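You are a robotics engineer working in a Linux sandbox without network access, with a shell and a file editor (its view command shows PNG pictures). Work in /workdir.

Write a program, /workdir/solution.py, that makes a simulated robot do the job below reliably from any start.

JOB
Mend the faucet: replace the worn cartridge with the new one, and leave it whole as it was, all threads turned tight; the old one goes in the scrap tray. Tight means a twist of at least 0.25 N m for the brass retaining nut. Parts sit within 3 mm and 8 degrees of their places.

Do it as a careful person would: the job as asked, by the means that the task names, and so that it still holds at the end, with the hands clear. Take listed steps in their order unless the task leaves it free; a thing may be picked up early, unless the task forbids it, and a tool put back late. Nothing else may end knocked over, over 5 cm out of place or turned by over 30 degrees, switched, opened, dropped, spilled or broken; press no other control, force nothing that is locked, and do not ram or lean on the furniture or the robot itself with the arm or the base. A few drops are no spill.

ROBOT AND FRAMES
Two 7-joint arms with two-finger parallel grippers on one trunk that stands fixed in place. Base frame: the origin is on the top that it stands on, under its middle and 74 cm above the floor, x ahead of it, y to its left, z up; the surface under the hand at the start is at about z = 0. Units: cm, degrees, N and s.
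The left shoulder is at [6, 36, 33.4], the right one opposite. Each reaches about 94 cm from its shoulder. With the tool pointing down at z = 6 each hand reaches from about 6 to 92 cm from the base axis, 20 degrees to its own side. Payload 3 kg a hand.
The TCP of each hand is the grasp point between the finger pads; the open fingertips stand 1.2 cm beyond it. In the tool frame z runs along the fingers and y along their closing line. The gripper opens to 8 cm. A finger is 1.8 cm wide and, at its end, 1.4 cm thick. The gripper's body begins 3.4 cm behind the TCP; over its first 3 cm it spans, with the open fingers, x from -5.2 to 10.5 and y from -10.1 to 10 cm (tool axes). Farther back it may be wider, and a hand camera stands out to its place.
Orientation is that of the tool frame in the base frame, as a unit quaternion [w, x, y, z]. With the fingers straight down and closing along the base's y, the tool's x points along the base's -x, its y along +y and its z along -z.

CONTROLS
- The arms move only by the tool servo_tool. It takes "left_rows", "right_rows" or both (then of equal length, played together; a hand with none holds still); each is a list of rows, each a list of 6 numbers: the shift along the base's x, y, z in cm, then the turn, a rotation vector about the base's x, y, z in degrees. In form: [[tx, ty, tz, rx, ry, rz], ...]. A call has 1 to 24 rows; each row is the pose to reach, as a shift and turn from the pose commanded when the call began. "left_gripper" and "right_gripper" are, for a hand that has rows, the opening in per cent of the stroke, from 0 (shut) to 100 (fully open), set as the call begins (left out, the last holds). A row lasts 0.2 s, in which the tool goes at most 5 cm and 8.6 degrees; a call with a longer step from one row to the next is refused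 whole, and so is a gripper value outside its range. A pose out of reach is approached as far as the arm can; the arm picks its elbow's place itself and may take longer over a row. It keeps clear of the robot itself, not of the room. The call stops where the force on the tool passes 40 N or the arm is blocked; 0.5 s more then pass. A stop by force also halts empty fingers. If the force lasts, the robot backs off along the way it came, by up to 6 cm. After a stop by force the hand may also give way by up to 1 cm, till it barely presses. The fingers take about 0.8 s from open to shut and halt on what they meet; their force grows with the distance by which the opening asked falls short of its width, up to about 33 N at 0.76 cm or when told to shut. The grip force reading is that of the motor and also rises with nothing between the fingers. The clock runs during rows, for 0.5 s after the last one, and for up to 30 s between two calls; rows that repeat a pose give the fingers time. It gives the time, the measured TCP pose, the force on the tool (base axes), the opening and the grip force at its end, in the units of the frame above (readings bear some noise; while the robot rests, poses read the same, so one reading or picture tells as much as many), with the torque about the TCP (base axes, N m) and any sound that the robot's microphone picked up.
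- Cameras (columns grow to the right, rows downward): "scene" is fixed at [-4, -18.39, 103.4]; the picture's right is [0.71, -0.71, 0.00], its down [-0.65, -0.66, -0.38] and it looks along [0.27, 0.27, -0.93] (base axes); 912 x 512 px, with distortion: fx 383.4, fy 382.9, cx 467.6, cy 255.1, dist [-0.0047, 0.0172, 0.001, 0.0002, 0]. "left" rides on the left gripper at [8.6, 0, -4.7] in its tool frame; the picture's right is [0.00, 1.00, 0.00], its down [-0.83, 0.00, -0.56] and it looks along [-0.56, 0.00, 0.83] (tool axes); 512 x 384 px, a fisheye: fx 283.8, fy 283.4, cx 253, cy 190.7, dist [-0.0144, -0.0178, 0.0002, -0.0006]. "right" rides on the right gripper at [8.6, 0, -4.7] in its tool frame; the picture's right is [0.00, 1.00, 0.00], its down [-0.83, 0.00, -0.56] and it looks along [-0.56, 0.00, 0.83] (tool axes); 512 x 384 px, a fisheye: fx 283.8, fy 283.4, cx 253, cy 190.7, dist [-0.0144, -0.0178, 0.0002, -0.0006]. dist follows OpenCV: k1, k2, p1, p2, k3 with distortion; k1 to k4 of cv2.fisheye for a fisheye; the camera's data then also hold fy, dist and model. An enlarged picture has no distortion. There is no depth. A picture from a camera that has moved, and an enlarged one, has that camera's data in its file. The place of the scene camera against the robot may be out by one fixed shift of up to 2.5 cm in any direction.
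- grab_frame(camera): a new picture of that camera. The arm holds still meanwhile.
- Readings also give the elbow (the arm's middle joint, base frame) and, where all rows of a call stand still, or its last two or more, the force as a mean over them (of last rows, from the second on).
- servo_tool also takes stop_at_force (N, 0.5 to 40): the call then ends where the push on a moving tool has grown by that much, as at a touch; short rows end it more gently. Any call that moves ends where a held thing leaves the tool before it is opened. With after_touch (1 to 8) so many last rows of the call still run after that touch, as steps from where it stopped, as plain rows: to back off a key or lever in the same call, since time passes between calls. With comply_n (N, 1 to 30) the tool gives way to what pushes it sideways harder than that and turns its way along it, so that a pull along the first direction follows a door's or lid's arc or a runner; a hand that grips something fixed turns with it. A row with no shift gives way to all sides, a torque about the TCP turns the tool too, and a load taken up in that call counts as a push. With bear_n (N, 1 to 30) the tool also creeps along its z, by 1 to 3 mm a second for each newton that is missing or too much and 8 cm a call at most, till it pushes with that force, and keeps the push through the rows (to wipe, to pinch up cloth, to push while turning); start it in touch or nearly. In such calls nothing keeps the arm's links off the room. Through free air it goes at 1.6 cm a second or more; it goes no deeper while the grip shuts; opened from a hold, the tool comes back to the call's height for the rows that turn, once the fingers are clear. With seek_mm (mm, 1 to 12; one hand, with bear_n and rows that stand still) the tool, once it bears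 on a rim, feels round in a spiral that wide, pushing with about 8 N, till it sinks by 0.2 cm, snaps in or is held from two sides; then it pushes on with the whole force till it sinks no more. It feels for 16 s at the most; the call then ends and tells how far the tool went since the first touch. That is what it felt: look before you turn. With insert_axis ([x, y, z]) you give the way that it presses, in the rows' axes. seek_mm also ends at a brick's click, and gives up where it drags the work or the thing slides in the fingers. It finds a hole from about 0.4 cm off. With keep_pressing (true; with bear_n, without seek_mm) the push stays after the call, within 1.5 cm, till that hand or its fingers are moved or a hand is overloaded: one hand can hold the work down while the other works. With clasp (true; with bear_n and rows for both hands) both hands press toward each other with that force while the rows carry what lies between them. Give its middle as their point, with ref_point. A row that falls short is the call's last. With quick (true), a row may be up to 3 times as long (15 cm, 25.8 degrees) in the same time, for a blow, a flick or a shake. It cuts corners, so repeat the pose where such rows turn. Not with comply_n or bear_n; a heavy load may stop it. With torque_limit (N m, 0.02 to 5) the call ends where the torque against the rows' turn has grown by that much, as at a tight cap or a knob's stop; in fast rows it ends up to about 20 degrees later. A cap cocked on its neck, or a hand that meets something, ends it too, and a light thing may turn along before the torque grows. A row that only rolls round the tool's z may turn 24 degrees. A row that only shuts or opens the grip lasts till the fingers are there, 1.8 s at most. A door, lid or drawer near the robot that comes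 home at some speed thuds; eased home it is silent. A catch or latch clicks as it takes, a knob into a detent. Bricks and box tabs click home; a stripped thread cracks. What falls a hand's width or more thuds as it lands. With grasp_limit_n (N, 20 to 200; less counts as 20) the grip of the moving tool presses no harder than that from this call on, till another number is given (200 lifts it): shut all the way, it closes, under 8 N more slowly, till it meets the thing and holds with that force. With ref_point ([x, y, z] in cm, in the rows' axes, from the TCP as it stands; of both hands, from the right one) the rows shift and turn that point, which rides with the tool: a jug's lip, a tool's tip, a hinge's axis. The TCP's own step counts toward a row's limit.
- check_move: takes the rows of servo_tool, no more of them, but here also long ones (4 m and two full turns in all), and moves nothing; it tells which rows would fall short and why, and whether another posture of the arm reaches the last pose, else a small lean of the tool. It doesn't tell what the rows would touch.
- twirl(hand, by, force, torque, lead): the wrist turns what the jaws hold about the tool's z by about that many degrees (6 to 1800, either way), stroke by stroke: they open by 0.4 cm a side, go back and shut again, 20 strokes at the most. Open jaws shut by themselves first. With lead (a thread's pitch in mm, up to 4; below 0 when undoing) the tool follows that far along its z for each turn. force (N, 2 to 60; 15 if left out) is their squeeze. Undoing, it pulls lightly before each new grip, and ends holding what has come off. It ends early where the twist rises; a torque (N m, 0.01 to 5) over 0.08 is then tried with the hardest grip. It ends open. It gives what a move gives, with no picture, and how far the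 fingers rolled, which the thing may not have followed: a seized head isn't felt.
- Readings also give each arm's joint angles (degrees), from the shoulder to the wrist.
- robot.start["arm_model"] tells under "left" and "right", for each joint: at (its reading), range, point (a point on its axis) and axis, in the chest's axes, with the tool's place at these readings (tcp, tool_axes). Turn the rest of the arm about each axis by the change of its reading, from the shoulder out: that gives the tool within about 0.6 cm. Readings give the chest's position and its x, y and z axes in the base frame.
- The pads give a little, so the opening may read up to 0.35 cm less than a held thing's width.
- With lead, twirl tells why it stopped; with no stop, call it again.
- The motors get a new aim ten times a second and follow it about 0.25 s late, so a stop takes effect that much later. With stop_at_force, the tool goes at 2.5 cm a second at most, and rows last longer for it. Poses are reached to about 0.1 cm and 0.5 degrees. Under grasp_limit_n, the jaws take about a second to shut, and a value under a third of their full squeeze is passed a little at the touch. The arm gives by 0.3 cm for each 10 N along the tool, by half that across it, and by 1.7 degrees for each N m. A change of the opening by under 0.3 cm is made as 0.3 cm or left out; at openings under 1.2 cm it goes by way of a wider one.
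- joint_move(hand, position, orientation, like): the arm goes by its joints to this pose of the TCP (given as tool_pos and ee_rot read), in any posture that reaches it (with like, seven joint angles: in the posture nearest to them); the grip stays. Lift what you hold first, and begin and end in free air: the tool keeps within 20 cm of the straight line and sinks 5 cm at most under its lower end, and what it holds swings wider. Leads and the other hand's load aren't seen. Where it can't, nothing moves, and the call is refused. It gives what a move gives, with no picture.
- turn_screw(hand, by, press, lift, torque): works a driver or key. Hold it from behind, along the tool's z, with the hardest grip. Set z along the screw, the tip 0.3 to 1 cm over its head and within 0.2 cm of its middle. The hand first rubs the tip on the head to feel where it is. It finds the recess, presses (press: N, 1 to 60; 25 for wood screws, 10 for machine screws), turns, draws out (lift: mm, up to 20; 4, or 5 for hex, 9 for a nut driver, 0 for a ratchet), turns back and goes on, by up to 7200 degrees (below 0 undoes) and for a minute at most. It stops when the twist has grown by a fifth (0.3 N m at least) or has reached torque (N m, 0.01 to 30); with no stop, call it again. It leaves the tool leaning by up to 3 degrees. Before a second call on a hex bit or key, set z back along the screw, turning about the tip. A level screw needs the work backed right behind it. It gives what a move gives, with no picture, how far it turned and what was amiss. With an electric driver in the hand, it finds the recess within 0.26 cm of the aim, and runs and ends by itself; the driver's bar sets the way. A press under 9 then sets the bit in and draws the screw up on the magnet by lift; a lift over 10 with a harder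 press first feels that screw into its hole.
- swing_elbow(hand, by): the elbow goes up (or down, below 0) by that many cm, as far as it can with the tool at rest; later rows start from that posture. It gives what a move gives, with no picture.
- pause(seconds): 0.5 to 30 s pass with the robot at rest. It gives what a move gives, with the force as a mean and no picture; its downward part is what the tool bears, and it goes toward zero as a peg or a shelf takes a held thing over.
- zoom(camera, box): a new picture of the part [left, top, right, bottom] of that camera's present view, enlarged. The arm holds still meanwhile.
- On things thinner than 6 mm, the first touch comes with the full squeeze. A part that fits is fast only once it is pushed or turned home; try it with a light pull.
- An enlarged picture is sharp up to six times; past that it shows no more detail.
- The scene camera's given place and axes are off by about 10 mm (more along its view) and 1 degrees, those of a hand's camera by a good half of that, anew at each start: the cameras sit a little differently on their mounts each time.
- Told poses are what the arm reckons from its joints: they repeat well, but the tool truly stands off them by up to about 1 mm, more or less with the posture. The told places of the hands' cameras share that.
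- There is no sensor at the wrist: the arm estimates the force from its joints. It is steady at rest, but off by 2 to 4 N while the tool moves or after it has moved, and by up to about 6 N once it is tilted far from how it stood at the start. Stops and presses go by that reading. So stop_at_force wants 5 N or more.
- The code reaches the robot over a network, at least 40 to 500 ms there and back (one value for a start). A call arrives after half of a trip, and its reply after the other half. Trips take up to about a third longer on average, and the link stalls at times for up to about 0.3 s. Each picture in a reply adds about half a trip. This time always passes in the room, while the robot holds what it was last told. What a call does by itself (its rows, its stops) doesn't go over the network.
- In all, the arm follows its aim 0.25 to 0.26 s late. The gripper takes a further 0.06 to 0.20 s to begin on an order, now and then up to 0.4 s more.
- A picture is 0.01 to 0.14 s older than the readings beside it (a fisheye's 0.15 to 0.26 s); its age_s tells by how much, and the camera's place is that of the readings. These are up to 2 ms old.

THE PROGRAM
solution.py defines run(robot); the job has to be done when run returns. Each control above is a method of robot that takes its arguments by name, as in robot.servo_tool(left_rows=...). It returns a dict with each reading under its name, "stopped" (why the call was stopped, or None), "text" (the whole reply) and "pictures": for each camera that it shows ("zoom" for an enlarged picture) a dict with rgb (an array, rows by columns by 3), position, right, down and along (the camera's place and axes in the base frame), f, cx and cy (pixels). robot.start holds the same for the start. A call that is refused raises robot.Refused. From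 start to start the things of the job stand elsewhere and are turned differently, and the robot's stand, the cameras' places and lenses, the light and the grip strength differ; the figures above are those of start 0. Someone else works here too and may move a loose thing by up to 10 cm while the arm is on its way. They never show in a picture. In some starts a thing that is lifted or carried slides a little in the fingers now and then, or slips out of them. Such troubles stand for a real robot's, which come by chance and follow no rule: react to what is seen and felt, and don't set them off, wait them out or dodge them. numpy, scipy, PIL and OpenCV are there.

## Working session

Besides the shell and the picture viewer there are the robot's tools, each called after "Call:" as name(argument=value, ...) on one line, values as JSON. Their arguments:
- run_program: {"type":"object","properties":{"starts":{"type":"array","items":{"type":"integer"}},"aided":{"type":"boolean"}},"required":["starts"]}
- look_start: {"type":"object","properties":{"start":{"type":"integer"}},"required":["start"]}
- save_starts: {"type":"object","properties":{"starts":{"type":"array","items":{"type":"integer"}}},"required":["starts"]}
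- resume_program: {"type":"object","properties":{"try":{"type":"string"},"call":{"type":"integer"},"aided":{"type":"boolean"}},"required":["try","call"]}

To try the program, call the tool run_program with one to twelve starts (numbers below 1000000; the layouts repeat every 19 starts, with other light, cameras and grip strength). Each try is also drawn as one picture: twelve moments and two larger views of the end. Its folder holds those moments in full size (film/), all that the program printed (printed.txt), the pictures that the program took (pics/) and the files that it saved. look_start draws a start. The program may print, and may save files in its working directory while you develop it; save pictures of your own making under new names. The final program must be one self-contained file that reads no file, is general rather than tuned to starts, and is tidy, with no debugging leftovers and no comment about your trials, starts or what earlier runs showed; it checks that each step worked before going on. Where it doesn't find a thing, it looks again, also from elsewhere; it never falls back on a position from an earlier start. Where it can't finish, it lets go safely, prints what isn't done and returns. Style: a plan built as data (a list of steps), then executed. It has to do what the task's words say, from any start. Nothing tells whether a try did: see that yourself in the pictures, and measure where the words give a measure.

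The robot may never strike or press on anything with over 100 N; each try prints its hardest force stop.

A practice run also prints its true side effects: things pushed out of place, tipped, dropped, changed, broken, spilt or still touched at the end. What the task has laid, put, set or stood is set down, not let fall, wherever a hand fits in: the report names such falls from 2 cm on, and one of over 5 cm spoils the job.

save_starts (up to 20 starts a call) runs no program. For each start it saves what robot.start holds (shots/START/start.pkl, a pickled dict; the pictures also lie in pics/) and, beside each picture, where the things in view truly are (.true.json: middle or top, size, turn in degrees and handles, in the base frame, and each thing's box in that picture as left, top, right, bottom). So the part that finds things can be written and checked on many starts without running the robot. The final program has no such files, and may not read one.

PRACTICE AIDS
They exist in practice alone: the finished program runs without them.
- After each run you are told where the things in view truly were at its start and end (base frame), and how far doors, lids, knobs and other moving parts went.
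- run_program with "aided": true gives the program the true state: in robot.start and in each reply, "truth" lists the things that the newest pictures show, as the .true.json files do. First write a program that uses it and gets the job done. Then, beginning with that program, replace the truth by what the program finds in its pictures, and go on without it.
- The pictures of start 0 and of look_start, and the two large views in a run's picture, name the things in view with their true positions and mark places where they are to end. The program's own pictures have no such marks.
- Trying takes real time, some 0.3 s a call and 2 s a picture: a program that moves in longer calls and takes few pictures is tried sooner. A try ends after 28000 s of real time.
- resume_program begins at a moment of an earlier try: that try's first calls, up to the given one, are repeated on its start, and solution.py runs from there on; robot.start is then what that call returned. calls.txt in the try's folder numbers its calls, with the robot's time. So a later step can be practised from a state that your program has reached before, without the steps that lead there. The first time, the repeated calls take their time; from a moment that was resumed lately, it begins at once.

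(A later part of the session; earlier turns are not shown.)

```bash
cd /workdir; ls; cat build.sh; cat src/e_arm.py
```

```text
allmock.sh
an1.py
an2.py
an3.py
build.sh
bundle.py
col.py
debug.py
dev.py
e.py
e1.py
e2.py
e3.py
e4.py
e5.py
ed.py
f0.txt
f1.txt
fuzz.py
fz
g2.out
kin.py
lg.sh
m0.txt
m1.txt
m2.txt
meas.py
meas2.py
mock.out
mock.py
pics
resume.py
runs
s0.txt
s1.txt
sheet.py
shots
show.py
solution.py
sp.pkl
src
src_v1
src_v2
src_v3
src_v4
src_v5
src_v6
start0
stop.py
t1.py
t96.py
t96b.py
t96c.py
t_92.py
t_back.py
t_c.py
t_f.py
t_g.py
t_g2.py
t_h.py
t_l.py
t_map.py
t_probe.py
t_probe2.py
t_probe3.py
t_probe4.py
t_s.py
t_sh.py
t_side.py
t_side2.py
t_survey.py
t_u.py
t_v.py
t_why.py
v
x1.py
x2.py
x3.py
x_drop.py
x_hand.py
x_probe.py
x_spout.py
xlib.py
#!/bin/sh
# build.sh [d [extra.py]] : d adds the debug suffix
cd /workdir; cat src/[a-z]_*.py > solution.py
if [ "$1" = d ]; then cat debug.py >> solution.py; [ -n "$2" ] && cat "$2" >> solution.py; fi
python3 -c "import solution"; wc -l solution.py


# ---------------------------------------------------------------- the arms

DOWN = turn(ry=180)
HIGH = 38.0
HAND = Shape(Box((-1.9, -10.1, -5.5), (1.9, 10.1, -3.5)), Box((-3.0, -10.3, -10.4), (3.0, 10.3, -5.5)),
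             Box((7.6, -1.4, -7.8), (10.7, 1.4, -4.2)), Box((3, -0.6, -9.8), (8, 0.6, -6)),
             Box((-5.2, -1.8, -8.8), (-3, 1.8, -4.7)), pitch=1.0)
WRIST = Shape(tube(-28, -10.4, 5.0), Box((-3.3, -9.5, -16), (3.3, 9.5, -10.4)), pitch=2.0)
FOREARM = Shape(tube(-5.5, 12.5, 5, frame=Pose(R=turn(rx=-90))), Box((-4, 3, -11), (4, 11.5, 0)),
                Box((-4, -3, -18), (4, 9.5, -11)), tube(-30, -18, 6), pitch=3)
ELBOW = Shape(tube(-11, 11, 6.5, frame=Pose(R=turn(rx=90))), pitch=4)
SHOULDER = ((0, -13), (5, -13), (5, -4), (8, 0), (8, 10), (5, 13), (0, 13))

# Each link as its offset across and its length along the arm; the ranges of the joints, less a margin.
UPPER_ARM, LOWER_ARM, TOOL_LINK = (8.25, 31.6), (-8.25, 38.4), (-8.8, 20.7)
LOWEST, HIGHEST = vec(-158, -94, -158, 40, -150, -28, -202), vec(158, 94, 158, 171, 150, 172, 112)
MIDDLE = (LOWEST + HIGHEST) / 2
CM_PER_DEGREE = vec(1.0, 1.0, 1.0, 0.8, 0.4, 0.5, 0.25)


class Setback(Exception):
    """Something didn't go as it should; the step may be tried again."""


class Impasse(Setback):
    """No way was found that keeps the usual distance from everything."""


class Overdue(Setback):
    """A step has taken so long that more tries are of no use."""


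class Refusal(Setback):
    """The robot wouldn't do what was asked, and nothing has moved."""


@lru_cache(maxsize=None)
def fingers(width):
    return Shape(*(box for s in (-1, 1) for box in (
        Box((-0.9, s * width / 2, -0.8), (0.9, s * (width / 2 + 1.4), 1.2)),
        Box((-1.1, s * (width / 2 + 0.8), -3.5), (1.1, s * (width / 2 + 2.6), -0.8)))))


def tilt_between(a, b):
    """The shortest turn from the direction a to the direction b, as a rotation vector."""
    return unit(np.cross(a, b)) * np.degrees(np.arccos(np.clip(a @ b, -1, 1)))


def corner(a, b, opposite):
    """The angle between two sides of a triangle, in radians."""
    return np.arccos(np.clip((a * a + b * b - opposite * opposite) / (2 * a * b), -1, 1))


def dense(way, step, degrees=8.0):
    """The poses after the way's first one, on straight lines through its others, in steps no longer than given."""
    poses = []
    for a, b in zip(way, way[1:]):
        shift, swing = b.p - a.p, turn_of(b.R @ a.R.T)
        count = max(1, int(np.ceil(max(np.linalg.norm(shift) / step, np.linalg.norm(swing) / degrees))))
        poses += [Pose(a.p + share * shift, turn(*(share * swing)) @ a.R) for share in np.arange(1, count + 1) / count]
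    return poses


class Arm:
    """One arm with its gripper and camera. It keeps its pose, and the pose of what it holds in the tool frame."""

    def __init__(self, robot, side):
        self.robot, self.side = robot, side
        self.sign = 1 if side == "right" else -1
        self.shoulder = vec(6, -36 * self.sign, 33.4)
        self.wide = View(robot.start["pictures"][side])
        self.mount, self.grey, self.lenses = Pose(), (0, 0), []
        self.held = self.grasp = self.gripped = self.exit = None
        self.barred = []
        self.read(robot.start)
        self.pose = self.measured
        self.place_lens(self.wide.told)
        self.choose_rest(-38 * self.sign)

    def read(self, reply):
        self.reply = reply
        self.width, self.angles = reply[self.side + "_width"], vec(*reply[self.side + "_joint angles"])
        w, x, y, z = reply[self.side + "_ee_rot"]
        self.measured = Pose(reply[self.side + "_tool_pos"], Rotation.from_quat([x, y, z, w]).as_matrix())

    def place_lens(self, told):
        """Average the camera's told place on the tool; from it, a picture tells the tool's pose without noise."""
        self.lenses.append(self.measured.inverse() * told)
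        self.lens = Pose(np.mean([lens.p for lens in self.lenses], axis=0),
                         Rotation.from_matrix([lens.R for lens in self.lenses]).mean().as_matrix())

    def look(self, point=None, radius=None):
        """A picture, once the arm has settled; with a point, an enlarged one of the radius about it."""
        self.order(self.robot.pause, seconds=0.5)
        if point is None:
            picture = self.robot.grab_frame(camera=self.side)["pictures"][self.side]
        else:
            self.wide.pose = self.pose * self.lens * self.mount
            half = np.clip(radius * self.wide.scale(point), 43, 180)
            centre = np.clip(self.wide.project(point), half, self.wide.size - 1 - half)
            box = np.r_[centre - half, centre + half].tolist()
            picture = self.robot.zoom(camera=self.side, box=box)["pictures"]["zoom"]
        self.place_lens(camera_of(picture))
        self.pose = camera_of(picture) * self.lens.inverse()
        own = [Solid(fingers(round(self.width, 1)), self.pose), Solid(Shape(HAND.pieces[0], pitch=9), self.pose)]
        return View(picture, self.mount, self.grey, own + ([self.load()] if self.held else []))

    def load(self):
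        return Solid(KINDS[self.held].shape, self.pose * self.grasp)

    def cargo(self):
        """What it holds as a solid in the tool frame, or None."""
        return Solid(KINDS[self.held].shape, self.grasp) if self.held else None

    def holds(self):
        return self.held is not None and self.width > self.gripped - 0.5

    def links(self, angles):
        """The frames of the elbow, of the forearm at the wrist, and of the tool at these joint angles."""
        j1, j2, j3, j4, j5, j6, j7 = angles * self.sign ** np.arange(1, 8)
        upper_arm = Pose(self.shoulder, turn(rz=j1) @ turn(ry=j2) @ turn(rz=j3))
        elbow = upper_arm * Pose((UPPER_ARM[0], 0, UPPER_ARM[1]), turn(ry=j4))
        wrist = elbow * Pose((LOWER_ARM[0], 0, LOWER_ARM[1]), turn(rz=j5))
        return elbow, wrist, wrist * Pose(R=turn(ry=j6)) * Pose((TOOL_LINK[0], 0, TOOL_LINK[1]), turn(rz=j7))

    def joints(self, pose):
        """The joint angles that reach the pose with the elbow on top, or None. The last joint's range is scanned."""
        j7 = np.radians(np.arange(LOWEST[6], HIGHEST[6]))
        cos, sin = np.cos(j7)[:, None], self.sign * np.sin(j7)[:, None]
        x6, y6, z6 = cos * pose.R[:, 0] - sin * pose.R[:, 1], sin * pose.R[:, 0] + cos * pose.R[:, 1], pose.R[:, 2]
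        out = pose.p - TOOL_LINK[0] * x6 - TOOL_LINK[1] * z6 - self.shoulder
        span, upper, lower = np.linalg.norm(out, axis=1), np.hypot(*UPPER_ARM), np.hypot(*LOWER_ARM)
        j1, slope = np.arctan2(out[:, 1], out[:, 0]), np.arccos(out[:, 2] / span)
        j2 = slope - corner(span, upper, lower) - np.arctan2(*UPPER_ARM)
        j24 = slope + corner(span, lower, upper) - np.arctan2(*LOWER_ARM)
        y4 = np.c_[-np.sin(j1), np.cos(j1), 0 * j1]
        z4 = np.c_[np.cos(j1) * np.sin(j24), np.sin(j1) * np.sin(j24), np.cos(j24)]
        j5 = np.arctan2((np.cross(y4, y6) * z4).sum(axis=1), (y4 * y6).sum(axis=1))
        j6 = np.arctan2(-(x6 * z4).sum(axis=1), z4 @ z6)
        angles = np.degrees(np.c_[self.sign * j1, j2, 0 * j1, j24 - j2, self.sign * j5, j6, j7])
        skew = (y6 * z4).sum(axis=1)
        fits = (skew[:-1] * skew[1:] <= 0) & ((angles >= LOWEST) & (angles <= HIGHEST)).all(axis=1)[:-1]
        return min(angles[:-1][fits], key=lambda found: abs(found[4]), default=None)

    def strain(self, pose):
        """How awkward the pose is for the arm: 0 if it is easy, infinite if it is out of reach."""
        angles = self.joints(pose)
        if angles is None:
            return np.inf
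        margins = np.minimum(angles - LOWEST, HIGHEST - angles)
        return max(0, 12 - margins[3]) / 3 + max(0, 45 - margins[6]) / 20 + max(0, abs(angles[4]) - 60) / 20

    def swing(self, pose):
        """How far the joint that has to turn most is from the pose."""
        angles = self.joints(pose)
        return np.inf if angles is None else abs(angles - self.angles).max()

    def body(self, frames, width, load=None):
        """Points on the arm with its links at these frames, and on the load, which is a solid in the tool frame."""
        elbow, wrist, tool = frames
        cloud = [fingers(round(width, 1)).skin, HAND.skin, WRIST.skin] + ([load.pose(load.shape.skin)] if load else [])
        return np.r_[tool(np.concatenate(cloud)), wrist(FOREARM.skin * [1, self.sign, 1]), elbow(ELBOW.skin)]

    def body_at(self, pose, width, load=None):
        angles = self.joints(pose)
        return None if angles is None else self.body((*self.links(angles)[:2], pose), width, load)

    def goes_smoothly(self, a, b):
        """Whether the joints reach both of two near poses in the same posture."""
        ends = self.joints(a), self.joints(b)
        return all(end is not None for end in ends) and abs(ends[0] - ends[1]).max() < 25

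    def passage(self, stations, step):
        """The frames of the links as the joints go from station to station, about every step cm, or None."""
        ends = [self.angles if pose is self.pose else self.joints(pose) for pose in stations]
        if any(end is None for end in ends):
            return None
        return [self.links(angles) for a, b in zip(ends, ends[1:])
                for angles in np.linspace(a, b, 2 + int(np.max(abs(b - a) * CM_PER_DEGREE) / step))[1:]]

    def choose_rest(self, y):
        self.rest = Pose((45, y, HIGH + 17), turn(rz=45 * self.sign) @ DOWN)
        self.wait_at(self.rest)

    def wait_at(self, pose):
        """Set the solids that the arm makes for the other one while it waits at that pose."""
        angles = self.angles if pose is self.pose else self.joints(pose)
        elbow, wrist, _ = self.links(angles)
        housing = Lathe(*SHOULDER, frame=Pose(self.shoulder, turn(rz=angles[0]) @ turn(rx=90)))
        limbs = Shape(housing, rod(self.shoulder, elbow.p, 8), rod(elbow.p, wrist.p, 8), pitch=9)
        self.solids = [Solid(limbs, Pose()), Solid(FOREARM, wrist * Pose(R=np.diag([1, self.sign, 1])))]
        self.solids += [Solid(shape, pose) for shape in (WRIST, HAND, fingers(round(self.width, 1)))]

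    def rows(self, poses):
        rows, swing = [], np.zeros(3)
        for pose in poses:
            short = turn_of(pose.R @ self.pose.R.T)
            long = short - 360 * unit(short)
            swing = short if np.linalg.norm(short - swing) <= np.linalg.norm(long - swing) else long
            rows.append(np.r_[pose.p - self.pose.p, swing].tolist())
        return {self.side + "_rows": rows}

    def reaches(self, stations):
        """Whether the robot itself finds room for the arm all the way through the stations."""
        poses = [tool for _, _, tool in self.passage([self.pose, *stations], 22)]
        poses = poses[::-1 - len(poses) // 25][::-1]
        try:
            text = self.robot.check_move(**self.rows(poses))["text"]
        except self.robot.Refused:
            return False
        self.barred += [poses[int(row) - 1] for row in re.findall(r"\(row (\d+): the arm would meet", text)]
        return "every row is in reach" in text

    def is_barred(self, pose):
        """Whether the robot has found itself in the way at about that pose."""
        return any(np.linalg.norm(pose.p - bar.p) < 3 and np.sum(pose.R * bar.R) > 2.8 for bar in self.barred)

    def order(self, control, **arguments):
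        """Call one of the robot's controls and take the pose from its readings."""
        try:
            self.read(control(**arguments))
        except self.robot.Refused as refusal:
            raise Refusal(f"the robot refused: {refusal}") from refusal
        self.pose = self.measured
        if self.held and not self.holds():
            raise Setback(f"the {self.held} slipped")
        return self.reply

    def move(self, way, step=2.0, touch=None):
        """Follow the way. With touch (N), stop at a contact, and tell whether there was one."""
        poses = dense([self.pose, *way, way[-1]], step)
        guard = {"stop_at_force": touch} if touch else {}
        for first in range(0, len(poses), 22):
            rows = poses[first:first + 22]
            reply = self.order(self.robot.servo_tool, **self.rows(rows), **guard)
            if reply["stopped"] and touch:
                return True
            miss = np.linalg.norm(self.measured.p - rows[-1].p)
            if reply["stopped"] or miss > 2 or "out of reach" in reply["text"] and miss > 0.5:
                raise Setback(f"the {self.side} arm fell short: {reply['stopped'] or 'out of reach'}")
            self.pose = rows[-1] if miss < 0.3 else self.measured
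        return False

    def sweep(self, pose, keep_posture=False):
        """Go to the pose by the joints, as a rule so that the elbow ends on top; if that is refused, servo there."""
        x, y, z, w = Rotation.from_matrix(pose.R).as_quat().tolist()
        like = self.angles if keep_posture else self.joints(pose)
        try:
            stopped = self.order(self.robot.joint_move, hand=self.side, position=pose.p.tolist(),
                                 orientation=[w, x, y, z], like=like.tolist())["stopped"]
        except Refusal:
            arc = [] if keep_posture else [tool for _, _, tool in self.passage([self.pose, pose], 6)][:-1]
            stopped = self.move([*arc, pose], 3.0, 15)
        if stopped:
            raise Setback(f"the {self.side} arm was stopped on its way")

    def open(self, width):
        """Set the opening; 0 shuts the fingers on what lies between them."""
        pose = self.pose
        self.order(self.robot.servo_tool, **self.rows([pose]), **{self.side + "_gripper": min(100.0, width * 12.5)})
        self.pose = pose

    def press(self, force, seek=None):
        """Push down with that force; with seek (mm), feel round for the hole first."""
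        options = {"seek_mm": seek, "insert_axis": [0, 0, -1]} if seek else {}
        return self.order(self.robot.servo_tool, **self.rows([self.pose] * 8), bear_n=force, **options)
```

```bash
cd /workdir; cat src/i_job.py
```

```text
# ---------------------------------------------------------------- the job

class Job:
    """The steps of the repair. Each one can be begun anew after a setback."""

    def __init__(self, robot):
        self.robot = robot
        self.room = Room()
        self.pilot = Pilot(robot, self.room)
        self.eyes, self.planner = Eyes(self.pilot), Planner(self.pilot)
        self.overview, self.lost = [], {}

    @property
    def arm(self):
        return self.pilot.arm

    def make_way(self, _):
        for arm in self.pilot.arms:
            arm.move([arm.pose.moved(max(0, HIGH - arm.pose.p[2]) * UP)])
            arm.sweep(arm.rest)

    def survey(self, _):
        """Look over the bench from high up until the faucet, the tray and the leaflet are found."""
        arm = self.arm
        for place in ((28, -3), (34, 14), (38, -16)):
            for yaw in (0, 90, 180):
                arm.sweep(Pose((*place, HIGH), turn(rz=yaw) @ DOWN))
                self.overview.append(arm.look())
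            arm.grey = np.median([view.chroma() + view.grey for view in self.overview], axis=(0, 1, 2))
            self.overview = [View(view.picture, arm.mount, arm.grey, view.fingers) for view in self.overview]
            for name, step in (("faucet", 0.7), ("tray", 0.7), ("leaflet", 1.5)):
                if name not in self.room.poses and (name == "faucet" or "faucet" in self.room.poses):
                    centre, span = (vec(50, 0, 0), 24) if name == "leaflet" else (vec(28, 0, 0), 36)
                    match = self.eyes.spot(self.overview[-3:], name, centre, span, step)
                    if match.support > 0.5 * SURE:
                        self.room.poses[name] = match.pose
            if {"faucet", "tray", "leaflet"} <= set(self.room.poses):
                break
        if not {"faucet", "tray"} <= set(self.room.poses):
            raise Setback("the faucet or the tray is nowhere to be seen")
        self.assemble()
        left = self.pilot.arms[1]
        left.choose_rest(max(38, self.room.poses["faucet"].p[1] + 38))
        left.sweep(left.rest)

    def assemble(self):
        self.room.poses["barrel"] = self.room.poses["faucet"]
        self.room.poses.update({name: self.room.seat(name) for name in STACK})

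    def calibrate(self, side):
        self.pilot.use(next(arm for arm in self.pilot.arms if arm.side == side))
        arm = self.arm
        if not self.pilot.face(self.room.poses["faucet"].p + DOTS_HEIGHT * UP, 20, 30) or arm is not self.arm:
            raise Setback(f"the {side} camera doesn't get to the faucet")
        view = arm.look()
        arm.grey = np.median(view.chroma() + view.grey, axis=(0, 1))
        views = self.eyes.calibrate()
        if side == "right":
            self.overview = [View(view.picture, arm.mount, arm.grey, view.fingers) for view in self.overview]
            for name, step in (("faucet", 0.3), ("tray", 0.3), ("leaflet", 0.9)):
                if name in self.room.poses:
                    match = self.eyes.spot(self.overview, name, self.room.poses[name].p, 6 * step, step)
                    self.room.poses[name] = match.pose or self.room.poses[name]
            self.assemble()
            match = self.eyes.judge(views, "dome", [self.room.poses["dome"]], STANDING, 0.4)
            if match.support < SURE:
                raise Setback("the dome can't be made out")
            self.room.poses["faucet"] = Pose(match.pose.p * [1, 1, 0], turn(rz=self.room.poses["faucet"].yaw))
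            self.assemble()
            self.room.poses["lever"] *= Pose(R=turn(ry=-4))

    def find(self, name):
        match = self.eyes.spot(self.overview, name, vec(24, -5, 0), 30, 0.4, [UPRIGHT])
        if match.pose is None or not self.eyes.inspect(name, match.pose(core_of(KINDS[name].shape))):
            self.eyes.locate(name, self.room.poses["faucet"].p)

    def recover(self):
        """Get back to empty fingers in free air, with every part's place known."""
        arm = self.arm
        if arm.held and not arm.holds() and not self.caught():
            self.lost[arm.held] = arm.load().pose.p
            arm.held = None
        if arm.exit:
            if not arm.held:
                arm.open(max(arm.width, min(8.0, arm.gripped + 1.6)))
            self.leave()
        for arm in self.pilot.arms:
            if arm.held:
                self.pilot.use(arm)
                self.put_away()
        for name in list(self.lost):
            self.eyes.locate(name, self.lost[name])
            del self.lost[name]

    def caught(self):
        """Whether the fingers have shut on a thinner piece of a cartridge that slid in them."""
        arm, name = self.arm, self.arm.held
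        if KINDS[name].shape is CARTRIDGE:
            arm.held = None
            arm.open(0)
            arm.held = name
            for grip in (STEM, NECK):
                if abs(arm.width - grip.width) < 0.45:
                    arm.gripped = arm.width
                    arm.grasp *= Pose((arm.grasp.inverse().p[2] - grip.z) * UP)
                    self.eyes.measure_load()
        return arm.holds()

    def leave(self):
        """Draw the hand out as it is turned; in free air, lean it as it came and roll the wrist off its stop."""
        arm = self.arm
        tilt = tilt_between(arm.pose.R[:, 2], arm.exit.R[:, 2])
        arm.move([Pose(arm.exit.p, arm.pose.R)], 1.0)
        if np.linalg.norm(tilt) > 5:
            arm.move([Pose(arm.exit.p, turn(*tilt) @ arm.pose.R)], touch=8)
        arm.exit = None
        if arm.joints(arm.pose) is None or arm.joints(arm.pose.moved(4 * UP)) is None:
            roll = np.clip(MIDDLE[6] - arm.angles[6], -60, 60)
            arm.move([arm.pose * Pose(R=turn(rz=roll * arm.sign))])

    def put_away(self):
        """Set the part in the fingers down at a free spot; if there is no way to any, lower it where the hand is."""
        arm = self.arm
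        for goal, over in self.planner.resting_places():
            if self.pilot.travel(over):
                return self.set_down(goal)
        if self.pilot.margin > NARROW:
            raise Impasse(f"there is no place for the {arm.held}")
        arm.exit = arm.pose
        arm.move([arm.pose.moved(-arm.pose.p[2] * UP)], 0.25, touch=6)
        self.release()

    def reach_for(self, name, transfer):
        """Bring the open fingers round the part, with a last look at it as soon as it is in sight.

        If the spout hides it all the way, the place counts at which it has been found again from elsewhere.
        """
        arm, room, planned = transfer.arm, self.room, self.room.poses[name]
        arm.gripped = transfer.grip.width
        if self.pilot.clearance(arm, arm.body_at(arm.pose, opening(transfer.grip))) < NARROW:
            self.pilot.rise()
        arm.open(opening(transfer.grip))
        if not self.pilot.travel(transfer.over_pick):
            raise Impasse(f"there is no way to the {name}")
        self.lost[name], arm.exit = room.core(name), transfer.over_pick
        way = [transfer.over_pick, *dense([transfer.over_pick, transfer.pick], 1.0)]
        lookout = next((pose for pose in way if self.eyes.would_see(name, pose)), way[-1])
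        met = lookout is not way[0] and arm.move([lookout], 0.5, touch=8)
        vouched = self.planner.repeats(name, transfer.pick) > 1 and not self.eyes.would_see(name, lookout)
        if met or not (self.eyes.check(name) or vouched):
            raise Setback(f"the {name} isn't where it was")
        pick = room.poses[name] * planned.inverse() * transfer.pick
        arm.exit = pick.moved(transfer.over_pick.p - transfer.pick.p)
        arm.move([pick.moved(lookout.p - transfer.pick.p)])
        if arm.move([pick], 0.5, touch=8):
            raise Setback(f"the hand met something on its way to the {name}")

    def close_on(self, name, grip):
        arm = self.arm
        arm.open(0)
        if abs(arm.width - grip.width) > 0.45:
            raise Setback(f"the fingers didn't close on the {name}")
        arm.held, arm.gripped, arm.grasp = name, arm.width, arm.pose.inverse() * self.room.poses.pop(name)

    def pick(self, name, transfer):
        """Take the part and bring it over its new place; return the pose that it is to have there."""
        arm, room, grip = transfer.arm, self.room, transfer.grip
        goal = transfer.place * transfer.pick.inverse() * room.poses[name]
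        self.reach_for(name, transfer)
        pick = arm.pose
        if name == "nut" and room.on_faucet(name):
            self.unscrew()
            room.poses[name] = arm.pose * pick.inverse() * room.poses[name]
        self.close_on(name, grip)
        del self.lost[name]
        arm.move([arm.pose.moved(0.8 * unit(arm.exit.p - arm.pose.p))], 0.2)
        self.leave()
        if not self.pilot.travel(transfer.over_place):
            raise Impasse(f"there is no way on with the {name}")
        return goal

    def unscrew(self):
        """Turn the nut until a light pull lifts it off its thread."""
        arm, loose = self.arm, self.room.poses["nut"].p[2] > KINDS["nut"].seat + 0.3
        for _ in range(5):
            if loose:
                arm.open(0)
                if not arm.move([arm.pose.moved(UP)], 0.15, touch=12):
                    return
            loose = arm.order(self.robot.twirl, hand=arm.side, by=-720, force=60, lead=-THREAD_PITCH_MM)["stopped"]
        raise Setback("the nut doesn't come off its thread")

    def hand_over(self, _):
        """Pass the held part to the other hand, which takes it from its top and then stands it on the bench."""
        pilot, giver, name = self.pilot, self.arm, self.arm.held
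        self.measure_load()
        meeting = next((meeting for meeting in islice(self.planner.meetings(), 8) if pilot.travel(meeting[0])), None)
        if meeting is None:
            raise Impasse(f"the hands find no place to pass the {name}")
        self.measure_load()
        self.room.poses[name] = giver.load().pose
        pilot.change_hands()
        taker, grip, pick = self.arm, meeting[1], self.room.poses[name] * meeting[2]
        taker.gripped = grip.width
        taker.open(opening(grip))
        if not pilot.travel(backed_off(pick)):
            raise Setback(f"the {taker.side} hand doesn't get to the {name}")
        taker.exit = taker.pose
        if taker.move([pick], 0.5, touch=10):
            raise Setback(f"the hand met something on its way to the {name}")
        self.close_on(name, grip)
        taker.exit, giver.exit, giver.held = None, backed_off(giver.pose), None
        pilot.change_hands()
        self.recover()

    def measure_load(self):
        view = self.eyes.measure_load()
        if not view:
            raise Setback(f"the {self.arm.held} can't be made out in the fingers")
        return view

    def release(self):
        arm = self.arm
        name, self.room.poses[arm.held], arm.held = arm.held, arm.load().pose, None
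        self.lost[name] = self.room.core(name)
        arm.open(arm.gripped + 1.6)
        self.leave()

    def set_down(self, goal):
        """Lower the held part to the goal until it touches, and let go."""
        arm, name = self.arm, self.arm.held
        self.eyes.measure_load()
        place, floor = goal * arm.grasp.inverse(), goal(KINDS[name].shape.skin)[:, 2].min()

        def height(tool):
            lowest = np.r_[tool(fingers(round(arm.width, 1)).skin), (tool * arm.grasp)(KINDS[name].shape.skin)]
            return lowest[:, 2].min() - floor

        place, arm.exit = place.moved(-height(place) * UP), arm.pose
        met = arm.move([place.moved(0.8 * UP)], 0.5, touch=8) or arm.move([place.moved(-2 * UP)], 0.12, touch=6)
        if not met or abs(height(arm.pose)) > 0.45 and self.eyes.measure_load() and height(arm.pose) > 0.45:
            raise Setback(f"the {name} doesn't come to stand where it should")
        self.release()
        if goal.lean < 2:
            pose = self.room.poses[name]
            self.room.poses[name] = Pose(pose.p * [1, 1, 0] + goal.p * UP, turn(rz=pose.yaw))
            if self.eyes.check(name):
                del self.lost[name]
        self.recover()

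    def lower(self, pose):
        """Lower the held part, placed and turned like that pose, into the faucet until it touches."""
        below = pose.moved((KINDS[self.arm.held].seat - 0.4 - pose.p[2]) * UP)
        self.arm.move([below * self.arm.grasp.inverse()], 0.12, touch=6)

    def is_down(self):
        """Whether the held part is as deep as it sinks by itself. If it seems not, it may have slid in the fingers."""
        arm = self.arm
        height = KINDS[arm.held].seat + {"nut": 0.9, "ring": 0.8, "dome": 0.4}.get(arm.held, 0.2)
        if arm.load().pose.p[2] > height:
            self.eyes.measure_load()
        return arm.load().pose.p[2] <= height

    def seat(self, goal):
        """Line the held part up with the faucet, lower it home and let go."""
        arm, name = self.arm, self.arm.held
        kind, arm.exit = KINDS[name], arm.pose
        for height in (arm.load().pose.p[2] - 0.3, kind.mouth + 0.9, kind.mouth + 0.4):
            view = self.measure_load()
            guide, support = self.eyes.judge([view], kind.guide, [self.room.poses[kind.guide]], FIXED, 0.25)
            if support > SURE:
                R = turn(rz=guide.yaw) if kind.shape is CARTRIDGE else goal.R
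                goal = Pose(guide.p * [1, 1, 0] + kind.seat * UP, R)
            above = goal.moved((min(height, arm.load().pose.p[2]) - kind.seat) * UP)
            if arm.move([above * arm.grasp.inverse()], 0.4, touch=8):
                raise Setback(f"the {name} met something over the faucet")
        self.lower(goal)
        if not self.is_down():
            arm.press(10, seek=3)
        for twist in (5, -5, 10, -10) if kind.repeat == 360 else (0,):
            if not self.is_down():
                turned = Pose(arm.load().pose.p + 0.7 * UP, turn(rz=twist) @ goal.R)
                arm.move([arm.pose.moved(0.7 * UP), turned * arm.grasp.inverse()], 0.3)
                self.lower(turned)
        if not self.is_down():
            raise Setback(f"the {name} doesn't go home")
        if name == "dome":
            arm.press(28)
        self.release()
        if self.eyes.check(name):
            del self.lost[name]
        self.recover()

    def move_to(self, name, goals, finish):
        """Carry the part to one of the goals and finish there; tell whether any hand could."""
        twist = -1 if name == "nut" and self.room.on_faucet(name) else 0
        transfer = self.planner.transfer(name, goals, twist, to_pass=finish == self.hand_over)
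        if transfer:
            finish(self.pick(name, transfer))
        return bool(transfer)

    def shift(self, name):
        """Stand the part at a free spot, if need be by way of the other hand; failing that, lay it there as it lies."""
        spots, lean = self.planner.free_spots(name), 90 * round(self.room.poses[name].lean / 90)
        ways = [(0, self.set_down)] + [(lean, self.hand_over), (lean, self.set_down)] * bool(lean)
        moved = any(self.move_to(name, self.planner.onto(name, spots, end), finish) for end, finish in ways)
        if lean or not moved:
            self.lost[name] = self.room.core(name)
        if not moved:
            self.nudge(name)
        self.recover()

    def nudge(self, name):
        """With the fingertips, tip over or drag out a part that can't be gripped as it lies."""
        stroke = not self.room.on_faucet(name) and self.planner.nudge(name)
        if not stroke:
            raise Impasse(f"no hand can move the {name}")
        self.reach_for(name, stroke)
        arm, start = self.arm, self.arm.pose
        arm.move([start.moved(-0.5 * UP)], 0.12, touch=7)
        arm.move([arm.pose.moved(stroke.place.p - stroke.pick.p)], 0.3, touch=25)
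        arm.move([arm.pose.moved(UP), start.moved(UP)], 1.0)

    def take_off(self, name):
        if self.room.on_faucet(name):
            self.shift(name)

    def scrap(self, name):
        for _ in range(4):
            self.eyes.find_tray()
            if self.room.in_tray(name):
                return
            spots = self.room.poses["tray"](grid(1.5, 1.5)[[4, 1, 3, 5, 7]] + 0.4 * UP)
            lean = 0 if self.room.poses[name].lean < 45 else 90
            if not self.move_to(name, self.planner.onto(name, spots, lean), self.set_down):
                self.shift(name)
        raise Setback(f"the {name} isn't in the tray")

    def seated(self, name):
        offset = self.room.seat(name).inverse() * self.room.poses[name]
        return (np.hypot(*offset.p[:2]) < 0.3 and offset.p[2] < (1.0 if name == "nut" else 0.25) and offset.lean < 7
                and (KINDS[name].repeat != 360 or abs(offset.yaw) < 7))

    def install(self, name):
        for _ in range(5):
            if self.seated(name):
                return
            if not self.move_to(name, self.planner.into_faucet(name), self.seat):
                self.shift(name)
        raise Setback(f"the {name} isn't in its seat")

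    def tighten(self, name):
        self.install(name)
        transfer = self.planner.transfer(name, lambda arm, pick: [(0, self.room.poses[name])], 1)
        if not transfer:
            raise Impasse(f"no hand gets to the {name}")
        self.reach_for(name, transfer)
        arm = self.arm
        for _ in range(4):
            reply = arm.order(self.robot.twirl, hand=arm.side, by=720, force=60, torque=0.45, lead=THREAD_PITCH_MM)
            if reply["stopped"]:
                break
        self.recover()
        if "rose to the torque" not in (reply["stopped"] or ""):
            raise Setback(f"the {name} didn't come tight: {reply['stopped']}")
        if self.room.poses[name].p[2] > KINDS[name].seat + 0.25:
            raise Setback(f"the {name} is tight, but not down")

    def finish(self, _):
        self.pilot.withdraw()


Step = namedtuple("Step", "text action thing")
PLAN = [
    Step("make way", Job.make_way, None),
    Step("survey the bench", Job.survey, None),
    Step("calibrate the right camera", Job.calibrate, "right"),
    Step("calibrate the left camera", Job.calibrate, "left"),
    Step("find the new cartridge", Job.find, "new cartridge"),
    Step("take off the lever", Job.take_off, "lever"),
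    Step("take off the dome", Job.take_off, "dome"),
    Step("unscrew the nut", Job.take_off, "nut"),
    Step("take off the ring", Job.take_off, "ring"),
    Step("put the worn cartridge in the tray", Job.scrap, "worn cartridge"),
    Step("put in the new cartridge", Job.install, "new cartridge"),
    Step("put on the ring", Job.install, "ring"),
    Step("put on the nut", Job.install, "nut"),
    Step("tighten the nut", Job.tighten, "nut"),
    Step("snap on the dome", Job.install, "dome"),
    Step("put on the lever", Job.install, "lever"),
    Step("take the hands away", Job.finish, None),
]
TRIES, SECONDS_A_STEP = 8, 720


def carry_out(job, step):
    """Try the step until it is done; after each impasse, the arms may pass things more closely."""
    job.pilot.margin, job.pilot.deadline = USUAL, job.pilot.time + SECONDS_A_STEP
    for _ in range(TRIES):
        try:
            job.recover()
            step.action(job, step.thing)
            return True
        except Setback as setback:
            print(f"{step.text}: {setback}")
            if isinstance(setback, Overdue):
                break
            job.pilot.margin = max(NARROW, job.pilot.margin - 0.3 * isinstance(setback, Impasse))
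    return False


def run(robot):
    job = Job(robot)
    for number, step in enumerate(PLAN):
        if not carry_out(job, step):
            job.lost.clear()
            carry_out(job, PLAN[-1])
            print("Not done:", "; ".join(left.text for left in PLAN[number:]))
            return
    print("The faucet is mended.")
```

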